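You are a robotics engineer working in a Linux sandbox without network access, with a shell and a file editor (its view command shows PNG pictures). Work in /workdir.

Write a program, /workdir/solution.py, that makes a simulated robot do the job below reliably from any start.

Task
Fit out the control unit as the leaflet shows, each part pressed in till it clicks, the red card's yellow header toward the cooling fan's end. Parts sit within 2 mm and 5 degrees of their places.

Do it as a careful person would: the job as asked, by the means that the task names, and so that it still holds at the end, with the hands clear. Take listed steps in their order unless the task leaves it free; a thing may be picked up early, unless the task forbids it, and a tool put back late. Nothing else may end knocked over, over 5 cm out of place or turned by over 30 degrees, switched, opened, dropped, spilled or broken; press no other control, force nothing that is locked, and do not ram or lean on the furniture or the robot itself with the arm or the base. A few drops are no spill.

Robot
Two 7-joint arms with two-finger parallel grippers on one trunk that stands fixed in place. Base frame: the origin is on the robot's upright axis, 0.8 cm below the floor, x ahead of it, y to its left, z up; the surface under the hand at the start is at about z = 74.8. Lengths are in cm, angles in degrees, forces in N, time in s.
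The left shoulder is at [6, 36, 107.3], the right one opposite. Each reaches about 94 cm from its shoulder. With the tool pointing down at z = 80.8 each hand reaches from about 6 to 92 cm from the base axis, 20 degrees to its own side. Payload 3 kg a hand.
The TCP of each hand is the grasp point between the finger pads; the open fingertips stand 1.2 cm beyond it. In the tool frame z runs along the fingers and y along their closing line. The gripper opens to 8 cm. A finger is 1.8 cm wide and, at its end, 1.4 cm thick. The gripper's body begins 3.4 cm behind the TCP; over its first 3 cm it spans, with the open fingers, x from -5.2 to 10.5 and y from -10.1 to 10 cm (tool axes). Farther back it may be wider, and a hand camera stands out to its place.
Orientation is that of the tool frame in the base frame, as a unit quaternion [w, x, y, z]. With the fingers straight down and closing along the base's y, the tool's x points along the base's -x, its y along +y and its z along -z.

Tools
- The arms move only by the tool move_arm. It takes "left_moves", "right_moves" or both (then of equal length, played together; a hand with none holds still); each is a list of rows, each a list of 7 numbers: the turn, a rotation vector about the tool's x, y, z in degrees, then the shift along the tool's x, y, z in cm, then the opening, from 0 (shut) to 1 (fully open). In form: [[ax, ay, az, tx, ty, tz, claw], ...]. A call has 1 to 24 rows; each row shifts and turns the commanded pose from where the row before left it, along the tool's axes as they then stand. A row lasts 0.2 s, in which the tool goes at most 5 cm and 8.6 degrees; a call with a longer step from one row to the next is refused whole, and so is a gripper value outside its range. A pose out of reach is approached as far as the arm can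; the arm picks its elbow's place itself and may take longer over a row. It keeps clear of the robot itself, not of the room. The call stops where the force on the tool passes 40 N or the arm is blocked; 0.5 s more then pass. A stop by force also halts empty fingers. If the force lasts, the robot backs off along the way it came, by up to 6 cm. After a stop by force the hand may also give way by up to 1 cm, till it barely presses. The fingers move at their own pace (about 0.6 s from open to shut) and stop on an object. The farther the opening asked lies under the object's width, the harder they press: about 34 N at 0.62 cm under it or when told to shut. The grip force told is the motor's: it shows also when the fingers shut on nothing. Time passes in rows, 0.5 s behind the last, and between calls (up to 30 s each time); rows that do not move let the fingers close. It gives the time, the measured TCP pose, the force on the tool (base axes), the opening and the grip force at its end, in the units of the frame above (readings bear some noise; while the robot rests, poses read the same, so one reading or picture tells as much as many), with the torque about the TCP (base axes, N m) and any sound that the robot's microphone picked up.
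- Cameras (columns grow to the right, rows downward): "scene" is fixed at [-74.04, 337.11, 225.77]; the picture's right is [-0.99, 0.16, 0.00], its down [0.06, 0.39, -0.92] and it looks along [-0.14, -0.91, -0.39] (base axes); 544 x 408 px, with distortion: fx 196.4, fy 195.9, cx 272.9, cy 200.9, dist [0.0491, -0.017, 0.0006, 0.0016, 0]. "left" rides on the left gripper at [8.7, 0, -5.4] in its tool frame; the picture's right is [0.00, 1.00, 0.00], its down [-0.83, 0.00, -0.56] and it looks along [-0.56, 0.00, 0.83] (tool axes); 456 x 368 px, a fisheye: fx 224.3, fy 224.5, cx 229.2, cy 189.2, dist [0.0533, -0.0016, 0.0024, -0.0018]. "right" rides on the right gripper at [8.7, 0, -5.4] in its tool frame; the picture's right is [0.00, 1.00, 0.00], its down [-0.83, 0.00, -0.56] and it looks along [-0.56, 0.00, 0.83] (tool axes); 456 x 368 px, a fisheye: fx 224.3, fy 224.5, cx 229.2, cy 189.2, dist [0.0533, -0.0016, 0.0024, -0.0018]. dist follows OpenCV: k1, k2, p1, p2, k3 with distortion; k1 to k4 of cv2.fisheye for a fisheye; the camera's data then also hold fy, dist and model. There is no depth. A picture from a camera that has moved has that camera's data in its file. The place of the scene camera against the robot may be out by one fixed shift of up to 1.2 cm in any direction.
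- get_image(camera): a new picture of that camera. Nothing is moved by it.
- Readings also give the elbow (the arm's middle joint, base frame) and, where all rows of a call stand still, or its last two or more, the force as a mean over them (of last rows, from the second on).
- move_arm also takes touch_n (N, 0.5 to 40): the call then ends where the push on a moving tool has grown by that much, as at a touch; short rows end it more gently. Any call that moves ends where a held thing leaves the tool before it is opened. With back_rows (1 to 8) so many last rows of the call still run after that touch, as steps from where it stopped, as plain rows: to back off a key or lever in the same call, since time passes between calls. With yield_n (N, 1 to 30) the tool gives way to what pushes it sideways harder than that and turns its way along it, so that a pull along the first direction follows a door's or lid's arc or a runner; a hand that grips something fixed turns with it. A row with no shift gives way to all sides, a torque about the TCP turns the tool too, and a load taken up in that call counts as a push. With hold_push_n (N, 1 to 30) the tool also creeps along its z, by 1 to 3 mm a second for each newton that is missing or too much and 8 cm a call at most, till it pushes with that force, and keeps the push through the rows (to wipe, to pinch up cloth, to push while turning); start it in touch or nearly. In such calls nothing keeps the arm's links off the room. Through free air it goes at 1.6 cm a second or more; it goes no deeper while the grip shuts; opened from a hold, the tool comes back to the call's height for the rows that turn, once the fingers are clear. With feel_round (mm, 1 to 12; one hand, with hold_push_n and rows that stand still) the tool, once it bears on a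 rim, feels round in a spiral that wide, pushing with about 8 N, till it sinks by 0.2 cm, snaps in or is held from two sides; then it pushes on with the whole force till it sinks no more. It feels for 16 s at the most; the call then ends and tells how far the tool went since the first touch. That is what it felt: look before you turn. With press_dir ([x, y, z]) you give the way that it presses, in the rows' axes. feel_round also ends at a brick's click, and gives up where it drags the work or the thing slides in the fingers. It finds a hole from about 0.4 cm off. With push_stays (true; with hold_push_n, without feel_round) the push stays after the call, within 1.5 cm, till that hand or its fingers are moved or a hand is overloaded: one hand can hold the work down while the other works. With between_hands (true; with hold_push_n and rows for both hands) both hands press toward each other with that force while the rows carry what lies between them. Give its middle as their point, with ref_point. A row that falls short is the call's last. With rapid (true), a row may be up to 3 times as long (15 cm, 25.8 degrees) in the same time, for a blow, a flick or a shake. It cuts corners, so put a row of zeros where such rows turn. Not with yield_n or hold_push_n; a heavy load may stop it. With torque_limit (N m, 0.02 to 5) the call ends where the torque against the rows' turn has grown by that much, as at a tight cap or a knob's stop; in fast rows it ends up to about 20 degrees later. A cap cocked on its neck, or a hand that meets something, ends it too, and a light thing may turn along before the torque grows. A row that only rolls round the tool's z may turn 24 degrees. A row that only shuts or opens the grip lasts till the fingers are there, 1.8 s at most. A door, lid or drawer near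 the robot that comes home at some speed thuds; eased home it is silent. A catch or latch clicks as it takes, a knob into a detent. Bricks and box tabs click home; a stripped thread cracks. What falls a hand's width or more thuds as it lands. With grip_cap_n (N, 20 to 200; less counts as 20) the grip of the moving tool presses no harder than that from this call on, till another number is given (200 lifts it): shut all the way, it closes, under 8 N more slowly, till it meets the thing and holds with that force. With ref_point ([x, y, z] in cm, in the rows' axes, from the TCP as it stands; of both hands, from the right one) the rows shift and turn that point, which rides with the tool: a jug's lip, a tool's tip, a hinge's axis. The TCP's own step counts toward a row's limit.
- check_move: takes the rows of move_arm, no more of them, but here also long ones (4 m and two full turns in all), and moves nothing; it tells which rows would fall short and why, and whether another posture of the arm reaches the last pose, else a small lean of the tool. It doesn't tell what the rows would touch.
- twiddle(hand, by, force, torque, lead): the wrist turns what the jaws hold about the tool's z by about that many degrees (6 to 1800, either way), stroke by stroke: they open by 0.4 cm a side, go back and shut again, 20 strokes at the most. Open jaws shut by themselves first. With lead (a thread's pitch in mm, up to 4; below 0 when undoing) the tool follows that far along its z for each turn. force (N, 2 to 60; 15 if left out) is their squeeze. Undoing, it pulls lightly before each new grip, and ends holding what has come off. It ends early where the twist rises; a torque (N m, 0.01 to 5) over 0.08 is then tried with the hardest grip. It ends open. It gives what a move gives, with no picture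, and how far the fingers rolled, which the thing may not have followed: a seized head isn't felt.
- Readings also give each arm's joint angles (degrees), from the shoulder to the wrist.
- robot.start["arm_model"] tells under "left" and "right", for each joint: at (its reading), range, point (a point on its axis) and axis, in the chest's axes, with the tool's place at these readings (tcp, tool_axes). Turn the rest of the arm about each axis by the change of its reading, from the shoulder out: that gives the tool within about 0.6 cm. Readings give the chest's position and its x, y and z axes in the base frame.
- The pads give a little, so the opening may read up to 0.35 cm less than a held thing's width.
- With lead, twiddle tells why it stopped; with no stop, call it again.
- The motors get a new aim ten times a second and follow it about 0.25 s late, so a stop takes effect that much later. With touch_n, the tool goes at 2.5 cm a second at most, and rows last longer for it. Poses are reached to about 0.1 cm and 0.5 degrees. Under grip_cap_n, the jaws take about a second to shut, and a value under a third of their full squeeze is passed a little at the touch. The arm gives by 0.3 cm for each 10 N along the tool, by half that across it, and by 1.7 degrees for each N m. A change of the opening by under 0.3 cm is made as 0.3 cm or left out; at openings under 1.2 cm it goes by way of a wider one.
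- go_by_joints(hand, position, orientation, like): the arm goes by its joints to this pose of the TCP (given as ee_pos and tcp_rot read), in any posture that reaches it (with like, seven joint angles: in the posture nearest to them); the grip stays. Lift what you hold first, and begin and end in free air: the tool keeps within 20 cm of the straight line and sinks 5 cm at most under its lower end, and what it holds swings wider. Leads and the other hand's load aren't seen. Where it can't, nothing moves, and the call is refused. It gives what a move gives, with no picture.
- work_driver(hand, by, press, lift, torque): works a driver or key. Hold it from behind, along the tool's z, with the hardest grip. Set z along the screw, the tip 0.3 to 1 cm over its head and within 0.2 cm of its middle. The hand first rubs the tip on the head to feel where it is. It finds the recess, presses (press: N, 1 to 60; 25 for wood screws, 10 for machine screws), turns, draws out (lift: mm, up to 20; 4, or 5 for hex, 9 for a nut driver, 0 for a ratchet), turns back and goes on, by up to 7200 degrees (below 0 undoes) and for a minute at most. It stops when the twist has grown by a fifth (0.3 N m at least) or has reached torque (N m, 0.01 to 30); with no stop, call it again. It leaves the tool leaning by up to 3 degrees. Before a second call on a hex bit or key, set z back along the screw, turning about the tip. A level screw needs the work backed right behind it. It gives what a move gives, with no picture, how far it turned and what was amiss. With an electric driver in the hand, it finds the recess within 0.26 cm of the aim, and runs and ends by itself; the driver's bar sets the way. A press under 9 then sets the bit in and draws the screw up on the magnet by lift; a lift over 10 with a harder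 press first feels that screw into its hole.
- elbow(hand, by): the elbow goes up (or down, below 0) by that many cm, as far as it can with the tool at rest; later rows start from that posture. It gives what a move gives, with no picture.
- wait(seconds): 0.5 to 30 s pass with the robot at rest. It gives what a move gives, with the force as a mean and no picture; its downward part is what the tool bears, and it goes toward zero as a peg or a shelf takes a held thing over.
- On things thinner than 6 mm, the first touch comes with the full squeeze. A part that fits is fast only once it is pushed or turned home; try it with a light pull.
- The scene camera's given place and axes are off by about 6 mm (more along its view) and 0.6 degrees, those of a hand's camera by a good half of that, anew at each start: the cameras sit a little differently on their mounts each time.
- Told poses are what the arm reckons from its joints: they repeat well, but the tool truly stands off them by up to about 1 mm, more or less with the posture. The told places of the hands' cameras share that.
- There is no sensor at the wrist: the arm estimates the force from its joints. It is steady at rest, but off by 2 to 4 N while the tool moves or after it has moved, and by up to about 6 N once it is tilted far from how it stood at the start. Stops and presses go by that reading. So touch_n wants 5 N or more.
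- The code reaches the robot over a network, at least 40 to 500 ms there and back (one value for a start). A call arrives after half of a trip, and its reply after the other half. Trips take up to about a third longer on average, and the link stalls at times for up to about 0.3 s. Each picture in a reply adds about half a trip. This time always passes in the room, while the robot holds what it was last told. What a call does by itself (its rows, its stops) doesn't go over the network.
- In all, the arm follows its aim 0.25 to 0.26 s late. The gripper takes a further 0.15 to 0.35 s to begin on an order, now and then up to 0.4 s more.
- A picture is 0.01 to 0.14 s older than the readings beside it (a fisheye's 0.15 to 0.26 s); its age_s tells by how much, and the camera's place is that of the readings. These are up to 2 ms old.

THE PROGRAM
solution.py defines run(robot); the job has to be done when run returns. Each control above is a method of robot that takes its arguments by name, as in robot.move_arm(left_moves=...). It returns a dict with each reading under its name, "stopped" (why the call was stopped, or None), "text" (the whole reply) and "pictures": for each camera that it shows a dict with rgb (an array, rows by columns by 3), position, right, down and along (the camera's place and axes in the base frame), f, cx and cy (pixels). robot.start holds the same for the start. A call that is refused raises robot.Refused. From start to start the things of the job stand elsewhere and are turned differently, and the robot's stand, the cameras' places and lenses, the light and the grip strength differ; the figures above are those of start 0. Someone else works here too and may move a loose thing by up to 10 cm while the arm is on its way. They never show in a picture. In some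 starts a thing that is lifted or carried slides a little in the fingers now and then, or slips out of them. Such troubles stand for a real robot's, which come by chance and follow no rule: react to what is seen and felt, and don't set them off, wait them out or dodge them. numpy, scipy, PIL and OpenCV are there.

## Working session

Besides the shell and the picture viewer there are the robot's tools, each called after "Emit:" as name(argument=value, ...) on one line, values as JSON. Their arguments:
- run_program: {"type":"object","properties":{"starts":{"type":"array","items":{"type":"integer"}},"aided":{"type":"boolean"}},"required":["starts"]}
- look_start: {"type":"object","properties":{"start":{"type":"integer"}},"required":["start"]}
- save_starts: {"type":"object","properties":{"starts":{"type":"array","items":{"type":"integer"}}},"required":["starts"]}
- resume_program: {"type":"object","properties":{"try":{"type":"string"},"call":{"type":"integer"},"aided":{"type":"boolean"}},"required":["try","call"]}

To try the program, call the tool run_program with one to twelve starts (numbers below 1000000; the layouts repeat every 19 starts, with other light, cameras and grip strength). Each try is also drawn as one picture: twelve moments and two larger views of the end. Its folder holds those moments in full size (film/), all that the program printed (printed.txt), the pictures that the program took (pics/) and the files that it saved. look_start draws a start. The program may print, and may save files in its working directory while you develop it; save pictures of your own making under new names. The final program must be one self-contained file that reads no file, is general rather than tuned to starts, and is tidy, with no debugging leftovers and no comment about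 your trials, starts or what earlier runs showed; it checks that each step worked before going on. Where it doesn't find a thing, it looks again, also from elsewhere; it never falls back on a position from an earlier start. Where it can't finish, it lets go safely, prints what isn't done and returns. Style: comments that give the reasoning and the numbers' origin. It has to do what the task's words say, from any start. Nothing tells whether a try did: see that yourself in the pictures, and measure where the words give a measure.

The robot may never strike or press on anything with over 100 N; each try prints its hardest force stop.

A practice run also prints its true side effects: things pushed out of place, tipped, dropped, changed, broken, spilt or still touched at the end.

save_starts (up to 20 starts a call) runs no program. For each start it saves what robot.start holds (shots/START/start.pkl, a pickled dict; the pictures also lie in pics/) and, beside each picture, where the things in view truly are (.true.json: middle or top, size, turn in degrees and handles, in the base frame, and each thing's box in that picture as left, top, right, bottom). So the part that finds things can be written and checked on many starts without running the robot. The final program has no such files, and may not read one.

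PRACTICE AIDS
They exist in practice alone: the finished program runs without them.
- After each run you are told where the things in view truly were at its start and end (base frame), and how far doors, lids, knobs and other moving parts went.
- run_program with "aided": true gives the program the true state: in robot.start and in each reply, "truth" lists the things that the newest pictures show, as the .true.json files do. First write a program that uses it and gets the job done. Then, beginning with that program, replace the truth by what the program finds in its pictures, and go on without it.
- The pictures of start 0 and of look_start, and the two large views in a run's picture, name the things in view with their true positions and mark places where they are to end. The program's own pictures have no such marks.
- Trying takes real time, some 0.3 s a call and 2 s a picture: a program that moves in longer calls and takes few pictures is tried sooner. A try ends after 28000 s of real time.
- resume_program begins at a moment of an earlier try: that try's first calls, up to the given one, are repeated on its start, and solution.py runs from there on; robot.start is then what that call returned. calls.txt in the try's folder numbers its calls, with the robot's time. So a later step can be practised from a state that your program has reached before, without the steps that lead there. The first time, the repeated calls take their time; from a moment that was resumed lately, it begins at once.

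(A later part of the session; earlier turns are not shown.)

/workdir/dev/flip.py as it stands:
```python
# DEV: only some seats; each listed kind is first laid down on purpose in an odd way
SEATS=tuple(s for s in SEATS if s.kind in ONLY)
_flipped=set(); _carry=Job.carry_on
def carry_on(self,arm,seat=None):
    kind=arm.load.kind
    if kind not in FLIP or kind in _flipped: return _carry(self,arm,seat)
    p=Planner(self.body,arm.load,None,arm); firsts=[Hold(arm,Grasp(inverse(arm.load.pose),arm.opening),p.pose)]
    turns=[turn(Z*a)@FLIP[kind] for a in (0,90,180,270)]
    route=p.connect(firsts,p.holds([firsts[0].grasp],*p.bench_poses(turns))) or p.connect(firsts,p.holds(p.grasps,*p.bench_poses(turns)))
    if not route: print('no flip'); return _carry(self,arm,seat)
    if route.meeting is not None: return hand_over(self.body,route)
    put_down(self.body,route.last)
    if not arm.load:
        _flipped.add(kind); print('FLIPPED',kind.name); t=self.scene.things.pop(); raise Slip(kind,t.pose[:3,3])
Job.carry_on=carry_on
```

```bash
cd /workdir && cp -r src src_ctx8 && cat src/75_look* src/77_fallen*
```

```text
# -------------------------------------------------------------------- looking

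def overview(body, offset):
    """Eight pictures that cover the bench, from 38 cm above it, where the hands clear all that stands there."""
    views = []
    for x, tilt, y in ((44, 18, 14), (44, 18, -14), (58, 25, -14), (58, 25, 14)):
        goals = {arm: tool_for_camera((x - offset, y + offset + 28 * arm.sign, 112), tilt, 0) for arm in body.arms}
        if views:
            move_together(goals)
        else:
            for arm in body.arms:
                body.travel(arm, goals[arm], meeting=True, opening=8)
        views += [arm.look() for arm in body.arms]
    return views


def tour_of_board(body, arm):
    """Six pictures of the board with the hand turned as differently as can be, to calibrate its camera."""
    centre = body.scene.board[:3, 3]
    poses = np.array([tool_for_camera(centre + 23 * place(turn(Z * heading) @ turn(-Y * (tilt - 10)), Z), tilt, heading)
                      for heading in range(0, 360, 20) for tilt in (4, 20, 36, 52)])
    cost = body.effort(arm, poses)
    poses, cost = poses[np.isfinite(cost)], cost[np.isfinite(cost)]
    if not len(poses):
        return []
    chosen = [poses[cost.argmin()]]
    for _ in range(5):
        # A tilt tells as much as a turn about the vertical that is twice as large.
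        novelty = [min(np.linalg.norm((pose - c)[:3, :3] * [[1], [1], [2]]) for c in chosen) for pose in poses]
        chosen.append(poses[np.argmax(novelty - 0.05 * cost)])
    rolls = arm.kinematics.solve(np.array(chosen))[0][:, 6]
    views = []
    for i in np.argsort(rolls * np.sign(rolls.mean() - arm.joints[6])):
        body.travel(arm, chosen[i])
        views.append(arm.look())
    return views


def survey(body, offset):
    """Find the board, the bench and all that is on it. The first survey also calibrates the cameras."""
    scene = body.scene
    views = overview(body, offset)
    if not scene.calibrated:
        for arm in body.arms:
            learn_palette(arm, views)
    board, scale = spot_board(views, scene.board[2, 3], [scene.scale] if scene.calibrated else np.arange(0.92, 1.1, 0.04))
    if scene.calibrated:
        level = leeway_along(np.eye(3), (1, 1, 0), (0, 0, 3))
        scene.board, agreed = fit_pose(nearest_views(views, board[:3, 3]), LANDMARKS, scale, board, level, (6, 4, 2),
                                       scene.fitted_boxes().at(board))
    else:
        scene.board, scene.scale, _ = calibrate(views, board, scale, (6, 5, 4, 3))
        scene.map_bench(views)
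        close = [view for arm in body.arms for view in tour_of_board(body, arm)]
        scene.board, scene.scale, agreed = calibrate(views + close, scene.board, scene.scale, (6, 4, 3, 2, 2))
        print("   calibrated", round(agreed, 2), round(scene.scale, 3))  # DEV
    if agreed <= 0.4:
        raise Trouble("the pictures do not agree on the board's place")
    scene.calibrated, scene.things = True, [thing for thing in scene.things if thing.kind]
    scene.map_bench(views)
    scene.note(views)


def viewpoints(centre, far):
    """Tool poses that show a point from all round, 41 degrees off the vertical, and a cost for the other distance."""
    ways = list(itertools.product((False, True), range(0, 360, 30), ((0, 22), (0, 37), (0, 54), (30, 54), (-30, 54))))
    poses = [tool_for_camera(centre + (1.4 if farther else 1) * place(turn(Z * bearing), (12.5, 0, 14.5)), tilt, bearing + 180 + aside)
             for farther, bearing, (aside, tilt) in ways]
    return np.array(poses), np.array([2.4 * (way[0] != far) for way in ways])


def next_look(body, thing, views, unseen=(), far=False):
    """A picture of the whole thing from a new side, facing the most of these poses' marks; None if no hand gets near."""
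    scene, centre = body.scene, thing.pose[:3, 3]
    poses, cost = viewpoints(centre, far or thing.kind is CARD)
    blockers = scene.obstacles(but=thing)
    corners = np.vstack([place(thing.pose, solid.vertices(scene.scale)) for solid in thing.kind.solids]) + 0.1 * Z
    for i, eye in enumerate((poses @ CAMERA)[:, :3, 3]):
        hidden = blockers.grown(0.1).hide(eye, corners)
        cost[i] += 2.5 * hidden.any() + 3 * hidden.mean()
        cost[i] -= 3 * min(2, sum(any(facing_marks(thing.kind, pose, scene.scale, eye)) for pose in unseen))
        cost[i] += sum(np.interp(unit(eye - centre) @ unit(view.eye - centre), (0.6, 0.95, 1), (0, 3, 12)) for view in views)
    # The hand on the thing's side is the first choice, as it does not send the other away.
    costs = np.array([cost + body.effort(arm, poses) - np.clip(arm.sign * centre[1] / 15, -1.5, 1.5) for arm in body.arms])
    which, best = np.unravel_index(costs.argmin(), costs.shape)
    if np.isinf(costs.min()):
        return None
    body.travel(body.arms[which], poses[best], opening=8)
    return body.arms[which].look()


def look_round(body, kind, centre, count, far=False):
    """Pictures from all round a place where a part of this kind may be."""
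    views = []
    for _ in range(count):
        views.append(next_look(body, Thing(kind, shift(centre), Boxes(), {}), views, far=far))
        if not views[-1]:
            raise Trouble(f"no hand gets near enough to see the {kind.name}")
    return views


def refit(scene, thing, views, reaches):
    """Fit a lying thing's pose to the pictures' edges; gives the pose and the agreement."""
    lifted = thing.kind is CARD
    leeway = leeway_along(thing.pose[:3, :3], (0.5, 0.5, 0.3 * lifted), (4 * lifted, 4 * lifted, 6))
    return fit_pose(views, thing.kind.outlined, scene.scale, thing.pose, leeway, reaches, scene.obstacles(but=thing))


def top_evidence(scene, thing, views):
    """For each of the thing's lookalike poses, the mean strength of its marks; NaN if no picture could show them."""
    blockers, table = scene.obstacles(but=thing), []
    for view in views:
        own = refit(scene, thing, [view], (4, 2))[0]  # the print is too small to be hit with another picture's error
        table.append([mark_strengths(thing.kind, pose, scene.scale, view, blockers) for pose in lookalike_poses(thing.kind, own)])
    return np.array([np.mean(sum(column, []) or np.nan) for column in zip(*table)])


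def examine(body, thing):
    """Look at a thing from close by till it is clear how it lies and which end is its top; None if it is not that part."""
    scene, kind, views = body.scene, thing.kind, []
    unseen = lookalike_poses(kind, thing.pose)
    faint = 0.6 * telling_strength(kind)  # what an end that cannot be seen counts for: just more than a blank one
    while len(views) < 5:
        views.append(next_look(body, thing, views, unseen))
        if not views[-1]:
            return None
        scene.note(views)
        same = [t for t in scene.things if t.kind is kind and np.linalg.norm(t.pose[:2, 3] - thing.pose[:2, 3]) < 1.5]
        if not same:
            return None
        thing = same[0]
        thing.pose, agreed = refit(scene, thing, views, (4, 2))
        if agreed < 0.25 and len(views) > 1:  # even a pillar's faint outline gives 0.6
            return None
        poses, strengths = lookalike_poses(kind, thing.pose), top_evidence(scene, thing, views)
        best = np.argmax(np.nan_to_num(strengths, nan=faint))
        print("   examine", kind.name, np.round(strengths, 2), round(thing.misfits[kind], 2), round(agreed, 2))  # DEV
        clear = strengths[best] > telling_strength(kind) or len(poses) == 1
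        unseen = [pose for pose, strength in zip(poses, strengths) if np.isnan(strength) and not clear]
        thing.pose, thing.views, thing.top_known = poses[best], views, clear or len(unseen) == 1 or strengths[best] > faint
        if clear and len(views) > 1:  # from one side alone, a part that stands can look like one that lies
            return thing
    if kind is CARD:
        thing.pose, thing.top_known = card_on_right_face(thing.pose, scene.scale, views), False
    return thing


# ------------------------------------------------------- finding a fallen part
# A fallen part may lie aslant, on the board or against something of its own colour, where its outline does not
# stand free. It is where all pictures show its colour and no known thing accounts for that.

def presence(scene, kind, views, points):
    """For each point of a lattice: 1 if all pictures put an unknown thing of the part's colour there, below 0 if not."""
    family = kind.outlined[0].family
    hole = 3.6 if kind is CARD else 1.6 if kind is FAN else 0.6  # the can, the hub, print and wire entries
    shown = []
    for view in views:
        size = hole * view.focal[0] / np.linalg.norm(points.mean((0, 1, 2)) - view.eye)
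        image = cv2.morphologyEx(view.likeness("bright green" if kind.ways else family), cv2.MORPH_CLOSE, disc(size))
        shown.append(np.clip((view.sample(image, view.pixels(points)) - 0.35) / 0.2, -1, 1))
    likely = (np.sum(np.array(shown) > 0, 0) >= 2) & (points[..., 2] > scene.height) & (scene.top[cells_of(points)] > 0)
    known, alike = scene.unit_boxes() + scene.clutter + scene.loose_boxes(parts_only=True), scene.coloured(family).grown(0.12)
    votes, inner = np.full(likely.shape, -0.5), cv2.erode(scene.top, disc(3))
    for chunk in np.array_split(np.argwhere(likely), 1 + likely.sum() // 4000):
        cells = tuple(chunk.T)
        here, total = points[cells], 0
        for view, vote in zip(views, (s[cells] for s in shown)):
            behind = view.on_level(view.pixels(here), scene.height)
            explained = (inner[cells_of(behind)] == 0) | alike.hide(view.eye, behind)
            total += view.sees(here, known) * np.where(vote > 0, vote * ~explained, 2 * vote)
        votes[cells] = np.where(known.contain(here), -0.3, np.maximum(total / len(views), -0.5))
    return votes


def fill_in(kind, scale, points, votes):
    """Poses of a part that cover as many votes as they can, the best first: random ones, improved step by step."""
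    solid, cell = kind.outlined[0], points[1, 0, 0, 0] - points[0, 0, 0, 0]
    inner = lattice(0, (0.85,) * 3, 0.425).reshape(-1, 3)
    inner = scale * (inner[np.hypot(*inner.T[:2]) < (1 if kind is PILLAR else 2)] * solid.size / 2 + solid.middle)

    def score(poses):
        spots = inner @ poses[:, :3, :3].transpose(0, 2, 1) + poses[:, None, :3, 3]
        return map_coordinates(votes, np.moveaxis(spots - points[0, 0, 0], -1, 0) / cell, order=1, cval=-0.5).mean(1)

    faces = [np.eye(4)] if kind is CARD else [np.eye(4), turn(X * 90), turn(Y * 90)]
    middle = np.average(points.reshape(-1, 3), 0, np.maximum(gaussian_filter(votes, 1), 1e-3).ravel() ** 4)
    poses = np.array([shift(middle) @ turn(RANDOM.normal(0, 15, 3)) @ turn(Z * yaw) @ face for face in faces for yaw in range(0, 360, 8)])
    scores = score(poses)
    for size in np.geomspace(1, 0.1, 120):
        steps = RANDOM.normal(0, size, (len(poses), 6)) * (0.3, 0.3, 0.3, 9, 9, 9)
        trials = poses.copy()
        trials[:, :3, 3] += steps[:, :3]
        trials[:, :3, :3] = Rotation.from_rotvec(steps[:, 3:], degrees=True).as_matrix() @ poses[:, :3, :3]
        tried = score(trials)
        poses[tried > scores], scores = trials[tried > scores], np.maximum(tried, scores)
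    return poses[np.argsort(-scores)]


def identify(body, kind, spot):
    """The part of this kind that lies, in any way, at this spot; None if pictures from all round do not bear that out."""
    scene = body.scene
    views = look_round(body, kind, spot, 5)
    reach = max(kind.outlined[0].size) + 1
    points = lattice(spot, (reach, reach, 0.7 * reach), reach / 24)
    scene.things = [t for t in scene.things if t.kind or not t.boxes.grown(0.5).at(t.pose).contain(spot)]
    poses = fill_in(kind, scene.scale, points, presence(scene, kind, views, points))
    leeway = leeway_along(np.eye(3), (0.3,) * 3, (10,) * 3)
    pose, agreed = max((fit_pose(views, kind.outlined, scene.scale, pose, leeway, (4, 3, 2), scene.obstacles())
                        for pose in poses[:24:2]), key=lambda fit: fit[1])
    if kind is PILLAR:  # of all its turns about its axis, the one in which the usual grasps come from above
        pose = frame(Z + 0.01 * X, pose[:3, 2], pose[:3, 3])
    if kind is CARD:
        pose = card_on_right_face(pose, scene.scale, views)
    print("   located", np.round(pose[:3, 3], 2), np.round(pose[2, :3], 2), round(agreed, 2))  # DEV
    return Thing(kind, pose, boxes_of(kind.solids, scene.scale), {kind: 0.0}, views) if agreed > 0.4 else None


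def locate(body, kind, centre, views, ruled_out):
    """Find a part of this kind in these pictures from all round a place. Spots that prove wrong are ruled out."""
    scene = body.scene
    points = lattice((*centre[:2], scene.height + 4), (20, 20, 3.8), 0.4)
    votes = gaussian_filter(presence(scene, kind, views, points), 0.7)
    votes *= np.interp(points[..., 2] - scene.height, (3, 8), (1, 0.5))  # it seldom stays on top of something
    for _ in range(2):
        for wrong in ruled_out:
            votes[np.linalg.norm(points - wrong, axis=-1) < 2.5] *= 0.3
        spot = points[np.unravel_index(votes.argmax(), votes.shape)]
        print("   locate", kind.name, np.round(spot, 1), round(votes.max(), 2))  # DEV
        if votes.max() < 0.1:
            break
        if thing := identify(body, kind, spot):
            scene.things.append(thing)
            return thing
        ruled_out.append(spot)
    raise Trouble(f"no {kind.name} is in sight")
```

```bash
cd /workdir && cat dev/lg.sh; cat dev/build.sh; ls runs | tail -12; grep -v '^   ' runs/027_start168/printed.txt; echo; grep -v '^   ' runs/027_start173/printed.txt; echo;  grep -v '^   ' runs/027_start171/printed.txt
```

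```text
#!/bin/bash
# lg.sh run [from to] : condensed log
grep -vE "\]    (spot|calibrated 0.[789]|examine|route|board|touch|press|swing|pick [a-z]+ (0\.[6-9]|1)|load [a-z]+ (0\.[5-9]|1))|HEARD|Looking for it|REFUSED go_by" /workdir/runs/$1/log.txt | awk -v a=${2:-0} -v b=${3:-99999} '{n=substr($1,2)+0} n>=a&&n<=b' | uniq | sed -e 's/STOP stopped.*held thing left.*/SLIP/; s/Looking again: //; s/terminal block/blk/; s/board pillar/pillar/; s/  */ /g; s/\[[0-9]*\] The .* is in\./ok/; s/\[ /[/g' | cut -c1-110 | tr '\n' '|'; echo
#!/bin/bash
cd /workdir
if [ "$1" = final ]; then cat src/*.py | grep -v '# DEV' | sed -e :a -e '/^\n*$/{$d;N;ba' -e '}' > solution.py
elif [ "$1" = drop ]; then (cat src/*.py; echo "DROP=$2"; cat dev/drop.py dev/rec.py) > solution.py
elif [ "$1" = flip ]; then (cat src/*.py; echo "$2"; cat dev/flip.py dev/rec.py) > solution.py
else cat src/*.py dev/rec.py > solution.py; fi
python3 -m pyflakes solution.py 2>/dev/null; python3 -c "import ast;ast.parse(open('/workdir/solution.py').read())"; wc -l solution.py
026_start163
026_start164
026_start165
026_start166
026_start167
026_start75
027_start168
027_start169
027_start170
027_start171
027_start172
027_start173
[1394] Not fitted: board pillar, logic card, 3-way terminal block, 5-way terminal block, 2-way terminal block, 4-way terminal block
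[1394] cpu 188 time 3199.7

[1819] Not fitted: board pillar, logic card, 3-way terminal block, 5-way terminal block, 2-way terminal block, 4-way terminal block
[1819] cpu 344 time 3972.9

[860] All parts are fitted.
[860] cpu 109 time 2083.8
```

```bash
cd /workdir && cat dev/drop.py; dev/lg.sh 027_start168; echo; dev/lg.sh 027_start173; echo; dev/lg.sh 027_start171
```

```text
# DEV: let parts go on purpose over and round the board, to practise getting them back
_dropped=set(); _insert=insert
def insert(body,hold,seat):
    sc,arm=body.scene,hold.arm
    rng=np.random.default_rng(int(abs(sc.scale)*1e6)%100000+SEATS.index(seat))
    if seat not in _dropped and rng.random()<DROP:
        _dropped.add(seat)
        for _ in range(20):
            goal=body.hover(arm.boxes(),shift(*rng.normal(0,3.5,2),0)@hold.tool)
            if np.isfinite(arm.kinematics.solve(goal[None])[1][0]): break
        trace=arm.trace
        def opening(poses,step=4.8,**o):
            rows=[row for a,b in zip([arm.aim,*poses],poses) for row in arm.rows(a,b,step)]
            if len(rows)<5: return trace(poses,step,**o)
            del arm.trace
            arm.claw=min((arm.opening+1.5)/8,1)
            for row in rows[-int(rng.integers(2,6)):]: row[6]=arm.claw
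            for i in range(0,len(rows),24): arm.link.call('move_arm',**{arm.side+'_moves':rows[i:i+24]})
            arm.aim=arm.pose; lost,arm.load=arm.load,None
            print('DROP',lost.kind.name,np.round(arm.pose[:3,3],1))
            raise Slip(lost.kind,place(arm.pose,lost.pose[:3,3]))
        arm.trace=opening
        try: body.travel(arm,goal)
        finally: arm.__dict__.pop('trace',None)
    _insert(body,hold,seat)
[86] DROP orange relay [56.1 4.6 85.1]|ok|[186] DROP blue relay [51.2 -6. 84.9]|ok|ok|ok|ok|[362] DROP yellow fuse [47.8 1. 83.9]|[376] locate yellow fuse [48.6 14.2 74.1] 0.65|[395] located [48.07 15.16 74.03] [-1. -0.01 -0. ] 0.91|ok|[476] DROP red fuse [43.1 -2.9 83.9]|ok|[555] DROP blue fuse [53.5 -4.7 83.6]|ok|[621] load left 0.4 0.4 [-0.02 0.01 -0.04] [0. -0.5 0. ]|[630] DROP pillar [49.8 -9.5 83.6]|[645] locate pillar [49. -9.1 76.5] 0.94|[662] located [48.95 -8.95 76.13] [0. -0.01 1. ] 0.92|ok|[738] DROP pillar [52.7 -20.9 83.7]|[795] the pillar did not click in.|[863] the pillar did not click in.|[929] the pillar did not click in.|[985] the pillar did not click in.|[1037] load left 0.36 0.36 [0.02 0.03 0.01] [0.1 0.3 0. ]|[1049] the pillar did not click in.|[1106] the pillar did not click in.|[1164] the pillar did not click in.|[1211] pick left 0.5 [0. 0.01 0.08 0.22 -0. 0. ] 0.0|[1217] load left 0.15 0.15 [-0.02 0. -0.02] [0. 0.1 0. ]|[1223] the right hand could not take the pillar over.|[1230] load left 0.2 0.2 [-0.01 0. -0.02] [0. 0.1 0. ]|[1266] pick left 0.54 [-0. 0.3 0.16 1.27 0.01 -0. ] 0.0|[1272] load left 0.2 0.2 [-0.01 0. -0.01] [-0. 0. 0.]|[1279] the right hand could not take the pillar over.|[1288] the right hand could not take the pillar over.|[1291] load left 0.2 0.2 [-0.01 0. -0.01] [-0. 0. 0.]|ok|ok|[1394] Not fitted: pillar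, logic card, 3-way blk, 5-way terminal block, 2-way terminal block, 4-way terminal b|[1394] cpu 188 time 3199.7|

ok|[125] SLIP|ok|ok|[235] DROP encoder module [46.4 5.2 85.4]|[250] locate encoder module [48.4 1.5 76.9] 0.99|[269] located [47.47 1.77 77.76] [-0.74 0.61 0.28] 0.97|ok|ok|[373] SLIP|ok|ok|[491] DROP blue fuse [51.3 5.7 84.2]|[506] locate blue fuse [47.7 2.7 77.3] 0.91|[522] located [48.05 2.05 76.73] [-0.01 0.04 1. ] 0.64|[531] load left 0.27 0.27 [-0.04 -0.03 -0.02] [0.1 -0.1 -0. ]|[534] load left 0.29 0.29 [-0. -0.02 0.05] [0. -0.4 -0. ]|[555] load left 0.25 0.25 [-0.04 0. -0.04] [0. 0.2 -0. ]|ok|[594] load right 0.45 0.45 [0.01 -0.01 -0.04] [-0. -1.4 0. ]|[603] DROP pillar [48.7 8.2 83.9]|[656] load left 0.35 0.35 [-0.02 0.01 -0.07] [0. -1.3 -0. ]|[665] SLIP|[681] locate pillar [60.8 -17.3 74.1] 1.0|[699] located [60.44 -17.19 74.52] [0.99 -0. -0.16] 0.2|[699] locate pillar [62. -12.9 74.1] 1.0|[714] located [61.65 -12.29 74.97] [1. 0. -0.03] 0.3|[714] no pillar is in sight.|ok|[782] the hand touched something on its way down to the pillar.|[848] load left 0.25 0.25 [-0.01 -0. -0.03] [0. -0.5 0. ]|ok|[949] locate pillar [48.7 7.4 76.5] 0.24|[969] located [48.51 7.42 76.59] [0. -0. 1.] 0.88|ok|[1044] locate pillar [59.7 -11.8 74.9] 0.41|[1060] located [61.8 -13.24 74.65] [0.98 -0.01 -0.2 ] 0.28|[1060] locate pillar [59.7 -11.8 74.9] 0.12|[1076] located [61.64 -12.36 74.9 ] [0.95 0. 0.32] 0.21|[1076] no pillar is in sight.|[1134] locate pillar [53.5 -17.8 74.1] 0.2|[1150] located [56.33 -15.76 74.54] [1. 0.01 0.02] 0.95|[1185] locate pillar [53.3 5.7 75.7] 0.27|[1202] located [53.13 5.87 75.14] [1. -0.01 0.03] 0.5|[1202] no hand can get at the pillar.|[1242] no hand can get at the pillar.|[1282] no hand can get at the pillar.|[1365] locate pillar [50.7 18.6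 77.3] 0.2|[1380] located [48.03 19.97 79.53] [1. -0.01 -0.09] 0.32|[1380] locate pillar [50.7 11.4 81.3] 0.12|[1395] located [47.84 13.25 79.81] [0.76 0.01 0.65] 0.21|[1395] no pillar is in sight.|[1487] locate pillar [48.3 12.6 80.5] 0.15|[1505] located [45.68 13.51 79.53] [1. 0. -0.02] 0.43|[1508] pick left 0.4 [-0.01 -0.16 -0.22 -1.89 -0. 0.05] 2.1|[1514] load left 0.04 0.04 [0.02 -0.04 -0.03] [0. 0.1 -0. ]|[1515] SLIP|[1534] locate pillar [42.4 10.9 77.3] 0.91|[1554] located [41.11 11.26 77.42] [0.86 -0. -0.51] 0.19|[1554] locate pillar [39.6 14.5 74.5] 0.77|[1570] located [42.01 11.56 76.35] [0.99 -0. 0.17] 0.29|[1570] no pillar is in sight.|[1624] locate pillar [47.5 -12.4 74.1] 0.16|[1639] located [48.14 -14.83 75.31] [1. 0.01 -0.01] 0.44|[1644] pick left 0.25 [-0. 0.03 0. -4.01 -0.03 0.06] 10.7|[1644] the pillar is no longer where it was.|[1725] locate pillar [47.2 -13.6 76.1] 0.1|[1743] located [48.06 -14.87 75.57] [0.98 0.01 -0.18] 0.37|[1743] locate pillar [44. 9.6 80.1] 0.1|[1743] no pillar is in sight.|[1800] locate pillar [43.4 4.8 76.5] 0.24|[1818] located [45.4 2.6 75.02] [1. 0.01 -0.05] 0.72|[1818] no hand can get at the pillar.|[1819] Not fitted: pillar, logic card, 3-way blk, 5-way terminal block, 2-way terminal block, 4-way terminal b|[1819] cpu 344 time 3972.9|

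ok|[125] DROP blue relay [48.9 2.9 86.3]|ok|ok|ok|ok|[313] DROP yellow fuse [61.1 -7.5 85.2]|[328] locate yellow fuse [66.7 -3.6 77.8] 1.0|[346] located [67.02 -3.61 77.81] [-0.92 0.29 -0.27] 0.97|ok|ok|ok|ok|[530] DROP pillar [59.6 22.1 85.1]|[542] locate pillar [59.6 22.5 82.2] 0.4|[557] located [59.89 22.31 81.57] [0.03 0. 1. ] 0.91|[560] pick left 0.55 [0.03 0.03 -0. 0.02 0. 0.62] 0.0|ok|ok|ok|ok|ok|ok|ok|ok|[860] All parts are fitted.|[860] cpu 109 time 2083.8|
```

```bash
cd /workdir && cat src/80_plan*
```

```text
# ------------------------------------------------------------------- planning

PLAY, TIGHT_PLAY = 0.6, 0.3  # between each finger and a part that it passes
RUN_UP = 11  # the hands meet and part along their fingers, from beyond each other's bulk
PAD_POINTS = np.array(list(itertools.product(np.linspace(-PAD, PAD, 9), [0], np.linspace(-0.4, FINGERTIP, 9))))
AXES = [sign * axis for axis in (X, Y, Z) for sign in (1, -1)]
SQUARE_TURNS = [frame(x, z) for x, z in itertools.product(AXES, AXES) if x @ z == 0]


@dataclass(eq=False)
class Grasp:
    pose: np.ndarray  # of the tool, in the part's frame
    width: float
    cost: float = 0.0

    def hand(self, play=PLAY):
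        return padded_hand(self.width + 2 * play)


@dataclass(eq=False)
class Hold:
    """An arm that has a part in a grasp, with the part in a certain pose."""
    arm: Arm
    grasp: Grasp
    part: np.ndarray
    play: float = PLAY
    cost: float = 0.0

    @property
    def tool(self):
        return self.part @ self.grasp.pose


@dataclass
class Route:
    first: Hold
    last: Hold
    meeting: np.ndarray  # the part's pose as it passes from hand to hand; None if one hand keeps it
    cost: float
    to_seat: bool = False


def grasps_of(kind, scale):
    """The ways to take a part between the pads, from any side, straight or leaning about the closing line.

    From the top the pads go as far down as the socket allows. From elsewhere they leave that much
    of the top free for the other hand, and stop 0.2 cm short of the far face, which lies on the bench.
    """
    half, hold = scale * np.array(kind.size) / 2, scale * kind.hold
    below_top = np.clip(half[2] - hold - 0.3, 0.9 - half[2], 0.85)
    grasps = []
    for square, lean in itertools.product(SQUARE_TURNS, (0, 15, -15, 30, -30, 43)):
        across, closing, approach = square[:3, :3].T
        if kind is CARD and (approach[2] >= 0 or not closing[1]):
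            continue
        pose = square @ turn(Y * lean)
        pad = place(pose, PAD_POINTS)
        depth = hold - half[2] if approach[2] < 0 else below_top if approach[2] else min(half @ abs(approach) - 0.2, 0.85)
        origin = approach * (depth - (pad @ approach).max())
        if across[2]:
            origin += Z * (below_top - pad[:, 2].max())
        else:  # the middle of what the pads cover lies on the part's axis, so that a push does not tip it
            origin -= across * (pad[(pad + origin) @ approach > -half @ abs(approach)] @ across).mean()
        middle, width = span_of(kind, scale, closing)
        grasps.append(Grasp(shift(origin + middle * closing) @ pose, width, (abs(lean) / 20) ** 1.5 + 2 * abs(closing[2])))
    if kind is CARD:  # face down, it is taken by its edges, beside where the other hand's fingers will go
        grasps += [Grasp(shift(x * X + scale * np.array(PLATE.middle)) @ turn(Z * yaw) @ turn(Y * lean) @ shift(-PAD_POINTS.mean(0)),
                         scale * PLATE.size[1], abs(lean) / 20)
                   for x, yaw, lean in itertools.product((-2.6, 2.6), (0, 180), (0, 15, -15, 30, -30))]
    return grasps


def span_of(kind, scale, closing):
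    """The middle and the width of what the pads meet when they close along this line."""
    ends = np.vstack([solid.vertices(scale) for solid in kind.solids[:1 if kind is CARD else None]]) @ closing
    return (ends.max() + ends.min()) / 2, np.ptp(ends)


def squared(kind, closing):
    """The line of a part along which the pads come to bear when they close roughly along this one."""
    lines = [*AXES, unit(closing * (1, 1, 0))] if kind is PILLAR else AXES[2:] if kind is CARD else AXES  # no card stands on end
    return max(lines, key=lambda line: closing @ line)


def turned_square(kind, pose, axis):
    """A part's pose, turned as little as can be till it could bear on a plane that is square to this axis."""
    line = axis @ pose[:3, :3]
    return pose @ turn(Rotation.align_vectors([line], [squared(kind, line)])[0].as_rotvec(degrees=True))


def covered(kind, scale, pose):
    """The points of the pads that bear on a part, with the tool in this pose of the part's frame."""
    pad = place(pose, PAD_POINTS)
    return pad[(abs(pad) < scale * np.array(kind.size) / 2).all(1)]


def makeshift_grasp(thing, scale, numbers):
    """A grasp from above that may be askew, shallow and off the middle, by five numbers from -1 to 1; None if it would not hold."""
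    yaw, roll, lean, aside, depth = numbers * (200, 25, 45, 1, 1)
    kind, half = thing.kind, scale * np.array(thing.kind.size) / 2
    pose = inverse(thing.pose) @ turn(Z * yaw) @ TOOL_DOWN @ turn((roll, lean, 0))
    across, closing, approach = pose[:3, :3].T
    square = squared(kind, closing)
    skew = np.degrees(np.arccos(min(square @ closing, 1)))
    if skew > 38 or (kind is CARD and not square[1]):
        return None
    middle, width = span_of(kind, scale, closing)
    least = 0.15 if kind is PILLAR else 0.5 - half @ abs(approach)  # a round thing has to be held past its middle
    pose[:3, 3] = (middle * closing + aside * (half @ abs(across)) * across
                   + (np.interp(depth, (-1, 1), (least, 0.5)) - FINGERTIP) * approach)
    share = len(covered(kind, scale, pose)) / len(PAD_POINTS)
    cost = (skew / 12) ** 2 + abs(lean) / 30 + 10 * max(0.45 - share, 0) + 2 * aside ** 2
    return Grasp(pose, width, cost) if share > 0.15 else None


def tightness(gap):
    """A cost for passing an obstacle so closely; the fingers stray by about 0.2 cm on their way."""
    return 3 * max(0.6 - gap, 0) + 30 * max(0.3 - gap, 0)


def room_to_pass(giving, taking):
    """The least gap between the hands as one comes and shuts, and the other opens and leaves."""
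    run_up = np.array([shift(0, 0, -back) for back in (0, 0.5, 1, 2, 4, 7)])
    return min(moving.gap((b.hand() + b.hand(0)).at(b.pose), 0.5).min() for a, b in ((giving, taking), (taking, giving))
               for moving in (a.hand(0).at(a.pose), a.hand().at(a.pose @ run_up)))


def best_spots(scene, costs, count):
    """The cheapest waypoints that lie well apart, as poses on the bench, each with its cost."""
    chosen = []
    for i in np.argsort(costs):
        if np.isfinite(costs[i]) and len(chosen) < count and all(np.linalg.norm(WAYPOINTS[i] - WAYPOINTS[chosen], axis=1) > 6):
            chosen.append(i)
    return [(shift(*WAYPOINTS[i], scene.height), costs[i]) for i in chosen]


class Planner:
    """Finds a way for one part from where it is, on the bench or in this arm's hand, toward its seat."""

    def __init__(self, body, thing, seat=None, arm=None):
        self.body, self.scene, self.thing, self.seat, self.arm = body, body.scene, thing, seat, arm
        self.pose = arm.pose @ thing.pose if arm else thing.pose
        self.grasps = grasps_of(thing.kind, self.scene.scale)
        self.obstacles = self.scene.obstacles(but=thing)
        self.stretch = np.max([np.linalg.norm(WAYPOINTS - a.shoulder[:2], axis=1) for a in body.arms], 0)  # of the farther arm

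    @cached_property
    def detours(self):
        """For each waypoint, the hazard of carrying the part there and on to its seat."""
        ends = [self.pose] + ([self.seat_poses()[0]] if self.seat else [])
        return sum(np.minimum(self.scene.safest_ways(np.vstack([end[:2, 3], WAYPOINTS]))[0][1:], 3000) for end in ends)

    @cached_property
    def spots(self):
        """Places to put the part down, with much room round them and in reach of both hands; the best first."""
        spots = np.array([shift(x, y, self.scene.height) for x, y in WAYPOINTS])
        room = np.minimum(Boxes([np.eye(4)], [(0.1, 0.1, 6)]).at(spots).gap(self.obstacles, 8), self.scene.inset(WAYPOINTS))
        # The share of headings in which an upright hand could not get down to the bench there.
        barred = np.mean([padded_hand(8)[6:].at(spots @ turn(Z * yaw) @ raised(TOOL_DOWN, FINGERTIP)).gap(self.obstacles, 0.5) < 0.3
                          for yaw in range(0, 360, 45)], 0)
        costs = (0.02 * self.detours + 0.2 * self.scene.hazard(WAYPOINTS, BOUNCE)
                 + 0.3 * np.maximum(self.stretch + 8 - REACH, 0) + 6 * barred - room)
        return [spot for spot, _ in best_spots(self.scene, np.where(room > 3, costs, np.inf), 7)]

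    @cached_property
    def meeting_spots(self):
        """The safest places for a hand-over, for less and more stretched arms, with their costs.

        It lasts as long as carrying the part for 3 m would.
        """
        costs = 0.7 * (self.scene.hazard(WAYPOINTS, TUMBLE) + self.detours / 300) + 0.05 * self.stretch
        return [spot for near, far in itertools.pairwise((0, 62, 68, 74, 80, 86))
                for spot in best_spots(self.scene, np.where((near < self.stretch) & (self.stretch <= far), costs - costs.min(), np.inf), 2)]

    def holds(self, grasps, poses, costs=0.0):
        """Each way to hold the part in one of these poses, with the hand coming straight from above."""
        found = []
        for grasp, (pose, cost) in itertools.product(grasps, zip(poses, np.broadcast_to(costs, len(poses)))):
            tool = pose @ grasp.pose
            for play in (PLAY, TIGHT_PLAY) if tool[2, 2] < -0.7 else ():
                hand = grasp.hand(play)
                hover = self.body.stand_off(hand + self.thing.boxes.at(inverse(grasp.pose)), tool)
                gaps = hand.at(np.linspace(tool, hover, 5)).gap(self.obstacles, 1.0)
                gap = min(gaps.min(), gaps[-1] - 0.3, hand[6:].at(tool).lowest() - self.scene.height)
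                if min(gap, hand.at(tool).lowest() - self.scene.height) > 0.03:
                    tight = tightness(gap) + 8 * (PLAY - play)
                    found.append((Hold(None, grasp, pose, play, cost + grasp.cost + tight), tool, hover))
                    break
        holds = []
        for arm in self.body.arms if found else ():
            strains = arm.kinematics.solve(np.array([f[1:] for f in found]).reshape(-1, 4, 4))[1].reshape(-1, 2).max(1)
            holds += [replace(hold, arm=arm, cost=hold.cost + s) for (hold, _, _), s in zip(found, strains) if np.isfinite(s)]
        return holds

    def makeshift_grasps(self):
        """Grasps for where the proper ones have no room or reach: random ones, the best of which are varied again and again."""
        def fault(grasp):
            hand = grasp.hand(TIGHT_PLAY).at(self.pose @ grasp.pose)
            gap = min(hand.gap(self.obstacles, 1.0), hand[6:].lowest() - self.scene.height)
            return grasp.cost + tightness(gap) + 150 * max(0.1 - min(gap, hand.lowest() - self.scene.height), 0)

        numbers = RANDOM.uniform(-1, 1, (3000, 5))
        for spread in 0.8 ** np.arange(8):
            trials = [(grasp, row) for row in numbers if (grasp := makeshift_grasp(self.thing, self.scene.scale, row))]
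            tools = np.array([self.pose @ grasp.pose for grasp, _ in trials])
            strains = np.min([arm.kinematics.solve(tools)[1] for arm in self.body.arms], 0)
            grasps, best = zip(*(trials[i] for i in np.argsort(strains + [fault(grasp) for grasp, _ in trials])[:25]))
            varied = np.repeat(best, 12, 0) + RANDOM.normal(0, spread, (12 * len(best), 5)) * (0.03, 0.15, 0.1, 0.3, 0.3)
            numbers = np.vstack([best, np.clip(varied, -1, 1)])
        return grasps

    def seat_poses(self):
        return self.scene.board @ seated_pose(self.seat, self.scene.scale) @ np.array(symmetries(self.seat.kind))

    def bench_poses(self, turns, over=0.2):
        """Poses of the part, turned in these ways, so high over the free spots, and their costs: the flatter the better."""
        turns = np.array(turns)
        turns[:, 2, 3] += over - self.thing.boxes.at(turns).lowest()
        poses = np.array([spot @ t for spot in self.spots for t in turns]).reshape(-1, 4, 4)
        costs = np.add.outer(0.5 * np.arange(len(self.spots)), turns[:, 2, 3] + 3 * (turns[:, 2, 2] < -0.5)).ravel()
        costs += RANDOM.uniform(0, 1.2, len(costs))  # so that a choice that did not help is not made again and again
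        free = self.thing.boxes.at(poses).gap(self.obstacles) > 1.5
        return poses[free], costs[free]

    def meeting(self, first, last):
        """The best pose for the part to pass from hand to hand, low over the bench, and its cost.

        The hands lean toward each other by equal amounts, each from its own side.
        """
        room = room_to_pass(first.grasp, last.grasp)
        if room < 0.02:
            return None, np.inf
        giving, taking = first.grasp.pose[:3, 2], last.grasp.pose[:3, 2]
        down = giving + taking if giving @ taking > -0.95 else first.grasp.pose[:3, 0]
        level = frame(-first.arm.sign * Y, -Z) @ inverse(frame(giving - taking, down))
        ways = list(itertools.product(self.meeting_spots, (0, 25, -25, 50, -50), (0, 25, -25, 90, -90, 180)))
        poses = np.array([spot @ turn(Z * heading) @ turn(Y * roll) @ level for (spot, _), heading, roll in ways])
        stations = [(hold, hold.grasp.pose @ shift(0, 0, -back)) for hold in (first, last) for back in (0, RUN_UP)]
        hands = sum((hold.grasp.hand().at(station) for hold, station in stations), Boxes())
        poses = self.body.hover(hands + self.thing.boxes, poses)
        cost = np.array([risk + abs(heading) / 25 + min(abs(roll), 50) / 25 for (_, risk), heading, roll in ways])
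        cost[(poses[:, 2, :3] @ np.transpose([giving, taking])).max(1) > 0.1] = np.inf  # no hand points upward
        cost[self.body.clearance(hands, poses, self.obstacles) < ROOM] = np.inf
        for hold, station in stations:
            if np.isfinite(cost).any():
                cost[np.isfinite(cost)] += hold.arm.kinematics.solve(poses[np.isfinite(cost)] @ station)[1] / 2
        return poses[cost.argmin()], cost.min() + 30 * max(0.15 - room, 0)

    def connect(self, firsts, lasts):
        """The cheapest route from one of the first holds to one of the last, or None."""
        best, meetings = None, {}
        for first, last in sorted(itertools.product(firsts, lasts), key=lambda pair: pair[0].cost + pair[1].cost):
            meeting, cost = None, first.cost + last.cost
            if best and best.cost <= cost:
                break
            if (first.arm is last.arm) != (first.grasp is last.grasp):  # a new grasp takes the other hand
                continue
            if first.arm is not last.arm:
                pair = first, last.grasp
                meetings[pair] = meetings.get(pair) or self.meeting(first, last)
                meeting, cost = meetings[pair][0], cost + meetings[pair][1]
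            if cost < (best.cost if best else np.inf):
                best = Route(first, last, meeting, cost)
        return best

    def can_press(self, grasp):
        """Whether the pads have enough of the part, so near its axis that a push does not tip it."""
        bearing = covered(self.thing.kind, self.scene.scale, grasp.pose)
        return len(bearing) >= 10 and np.linalg.norm(bearing.mean(0)[:2]) < 0.4

    def route_to_seat(self, firsts):
        grasps = self.grasps + [hold.grasp for hold in firsts if self.arm and self.can_press(hold.grasp)]
        route = self.connect(firsts, self.holds(grasps, self.seat_poses()))
        return route and replace(route, to_seat=True)

    def route_upright(self, firsts):
        """A route that stands a lying part up: then any grasp by its top can be had."""
        lying = [hold for hold in firsts if hold.grasp.pose[2, 2] > -0.7]
        return lying and self.connect(lying, self.holds(self.grasps, *self.bench_poses([np.eye(4), turn(Z * 90)])))

    def routes_aside(self, firsts):
        """Routes that lay the part on a face or, failing that, let it go with the fingertips on the bench."""
        for square, first in itertools.product((True, False), sorted(firsts, key=lambda hold: hold.cost)[:8]):
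            pose = TOOL_DOWN @ inverse(first.grasp.pose)
            pose, over = (turned_square(self.thing.kind, pose, Z), 0.2) if square else (pose, 1.5)
            turns = [turn(Z * yaw) @ pose for yaw in range(0, 360, 60)]
            yield self.connect([first], self.holds([first.grasp], *self.bench_poses(turns, over)))

    def routes(self):
        if self.arm:
            firsts = [Hold(self.arm, Grasp(inverse(self.thing.pose), self.arm.opening), self.pose)]
        else:
            firsts = self.holds(self.grasps, [self.pose])
        if self.seat and firsts and self.thing.top_known:
            yield self.route_to_seat(firsts)
        if self.seat and (self.thing.top_known or self.thing.kind is CARD):  # the card has to lie face up to show its header
            yield self.route_upright(firsts)
        yield from self.routes_aside(firsts)
        if not self.arm:
            yield from self.routes_aside(self.holds(self.makeshift_grasps(), [self.pose]))

    def route(self):
        """The way to the seat; with no seat or no way there, to a free spot, where the part can be taken anew."""
        return next(filter(None, self.routes()), None)
```

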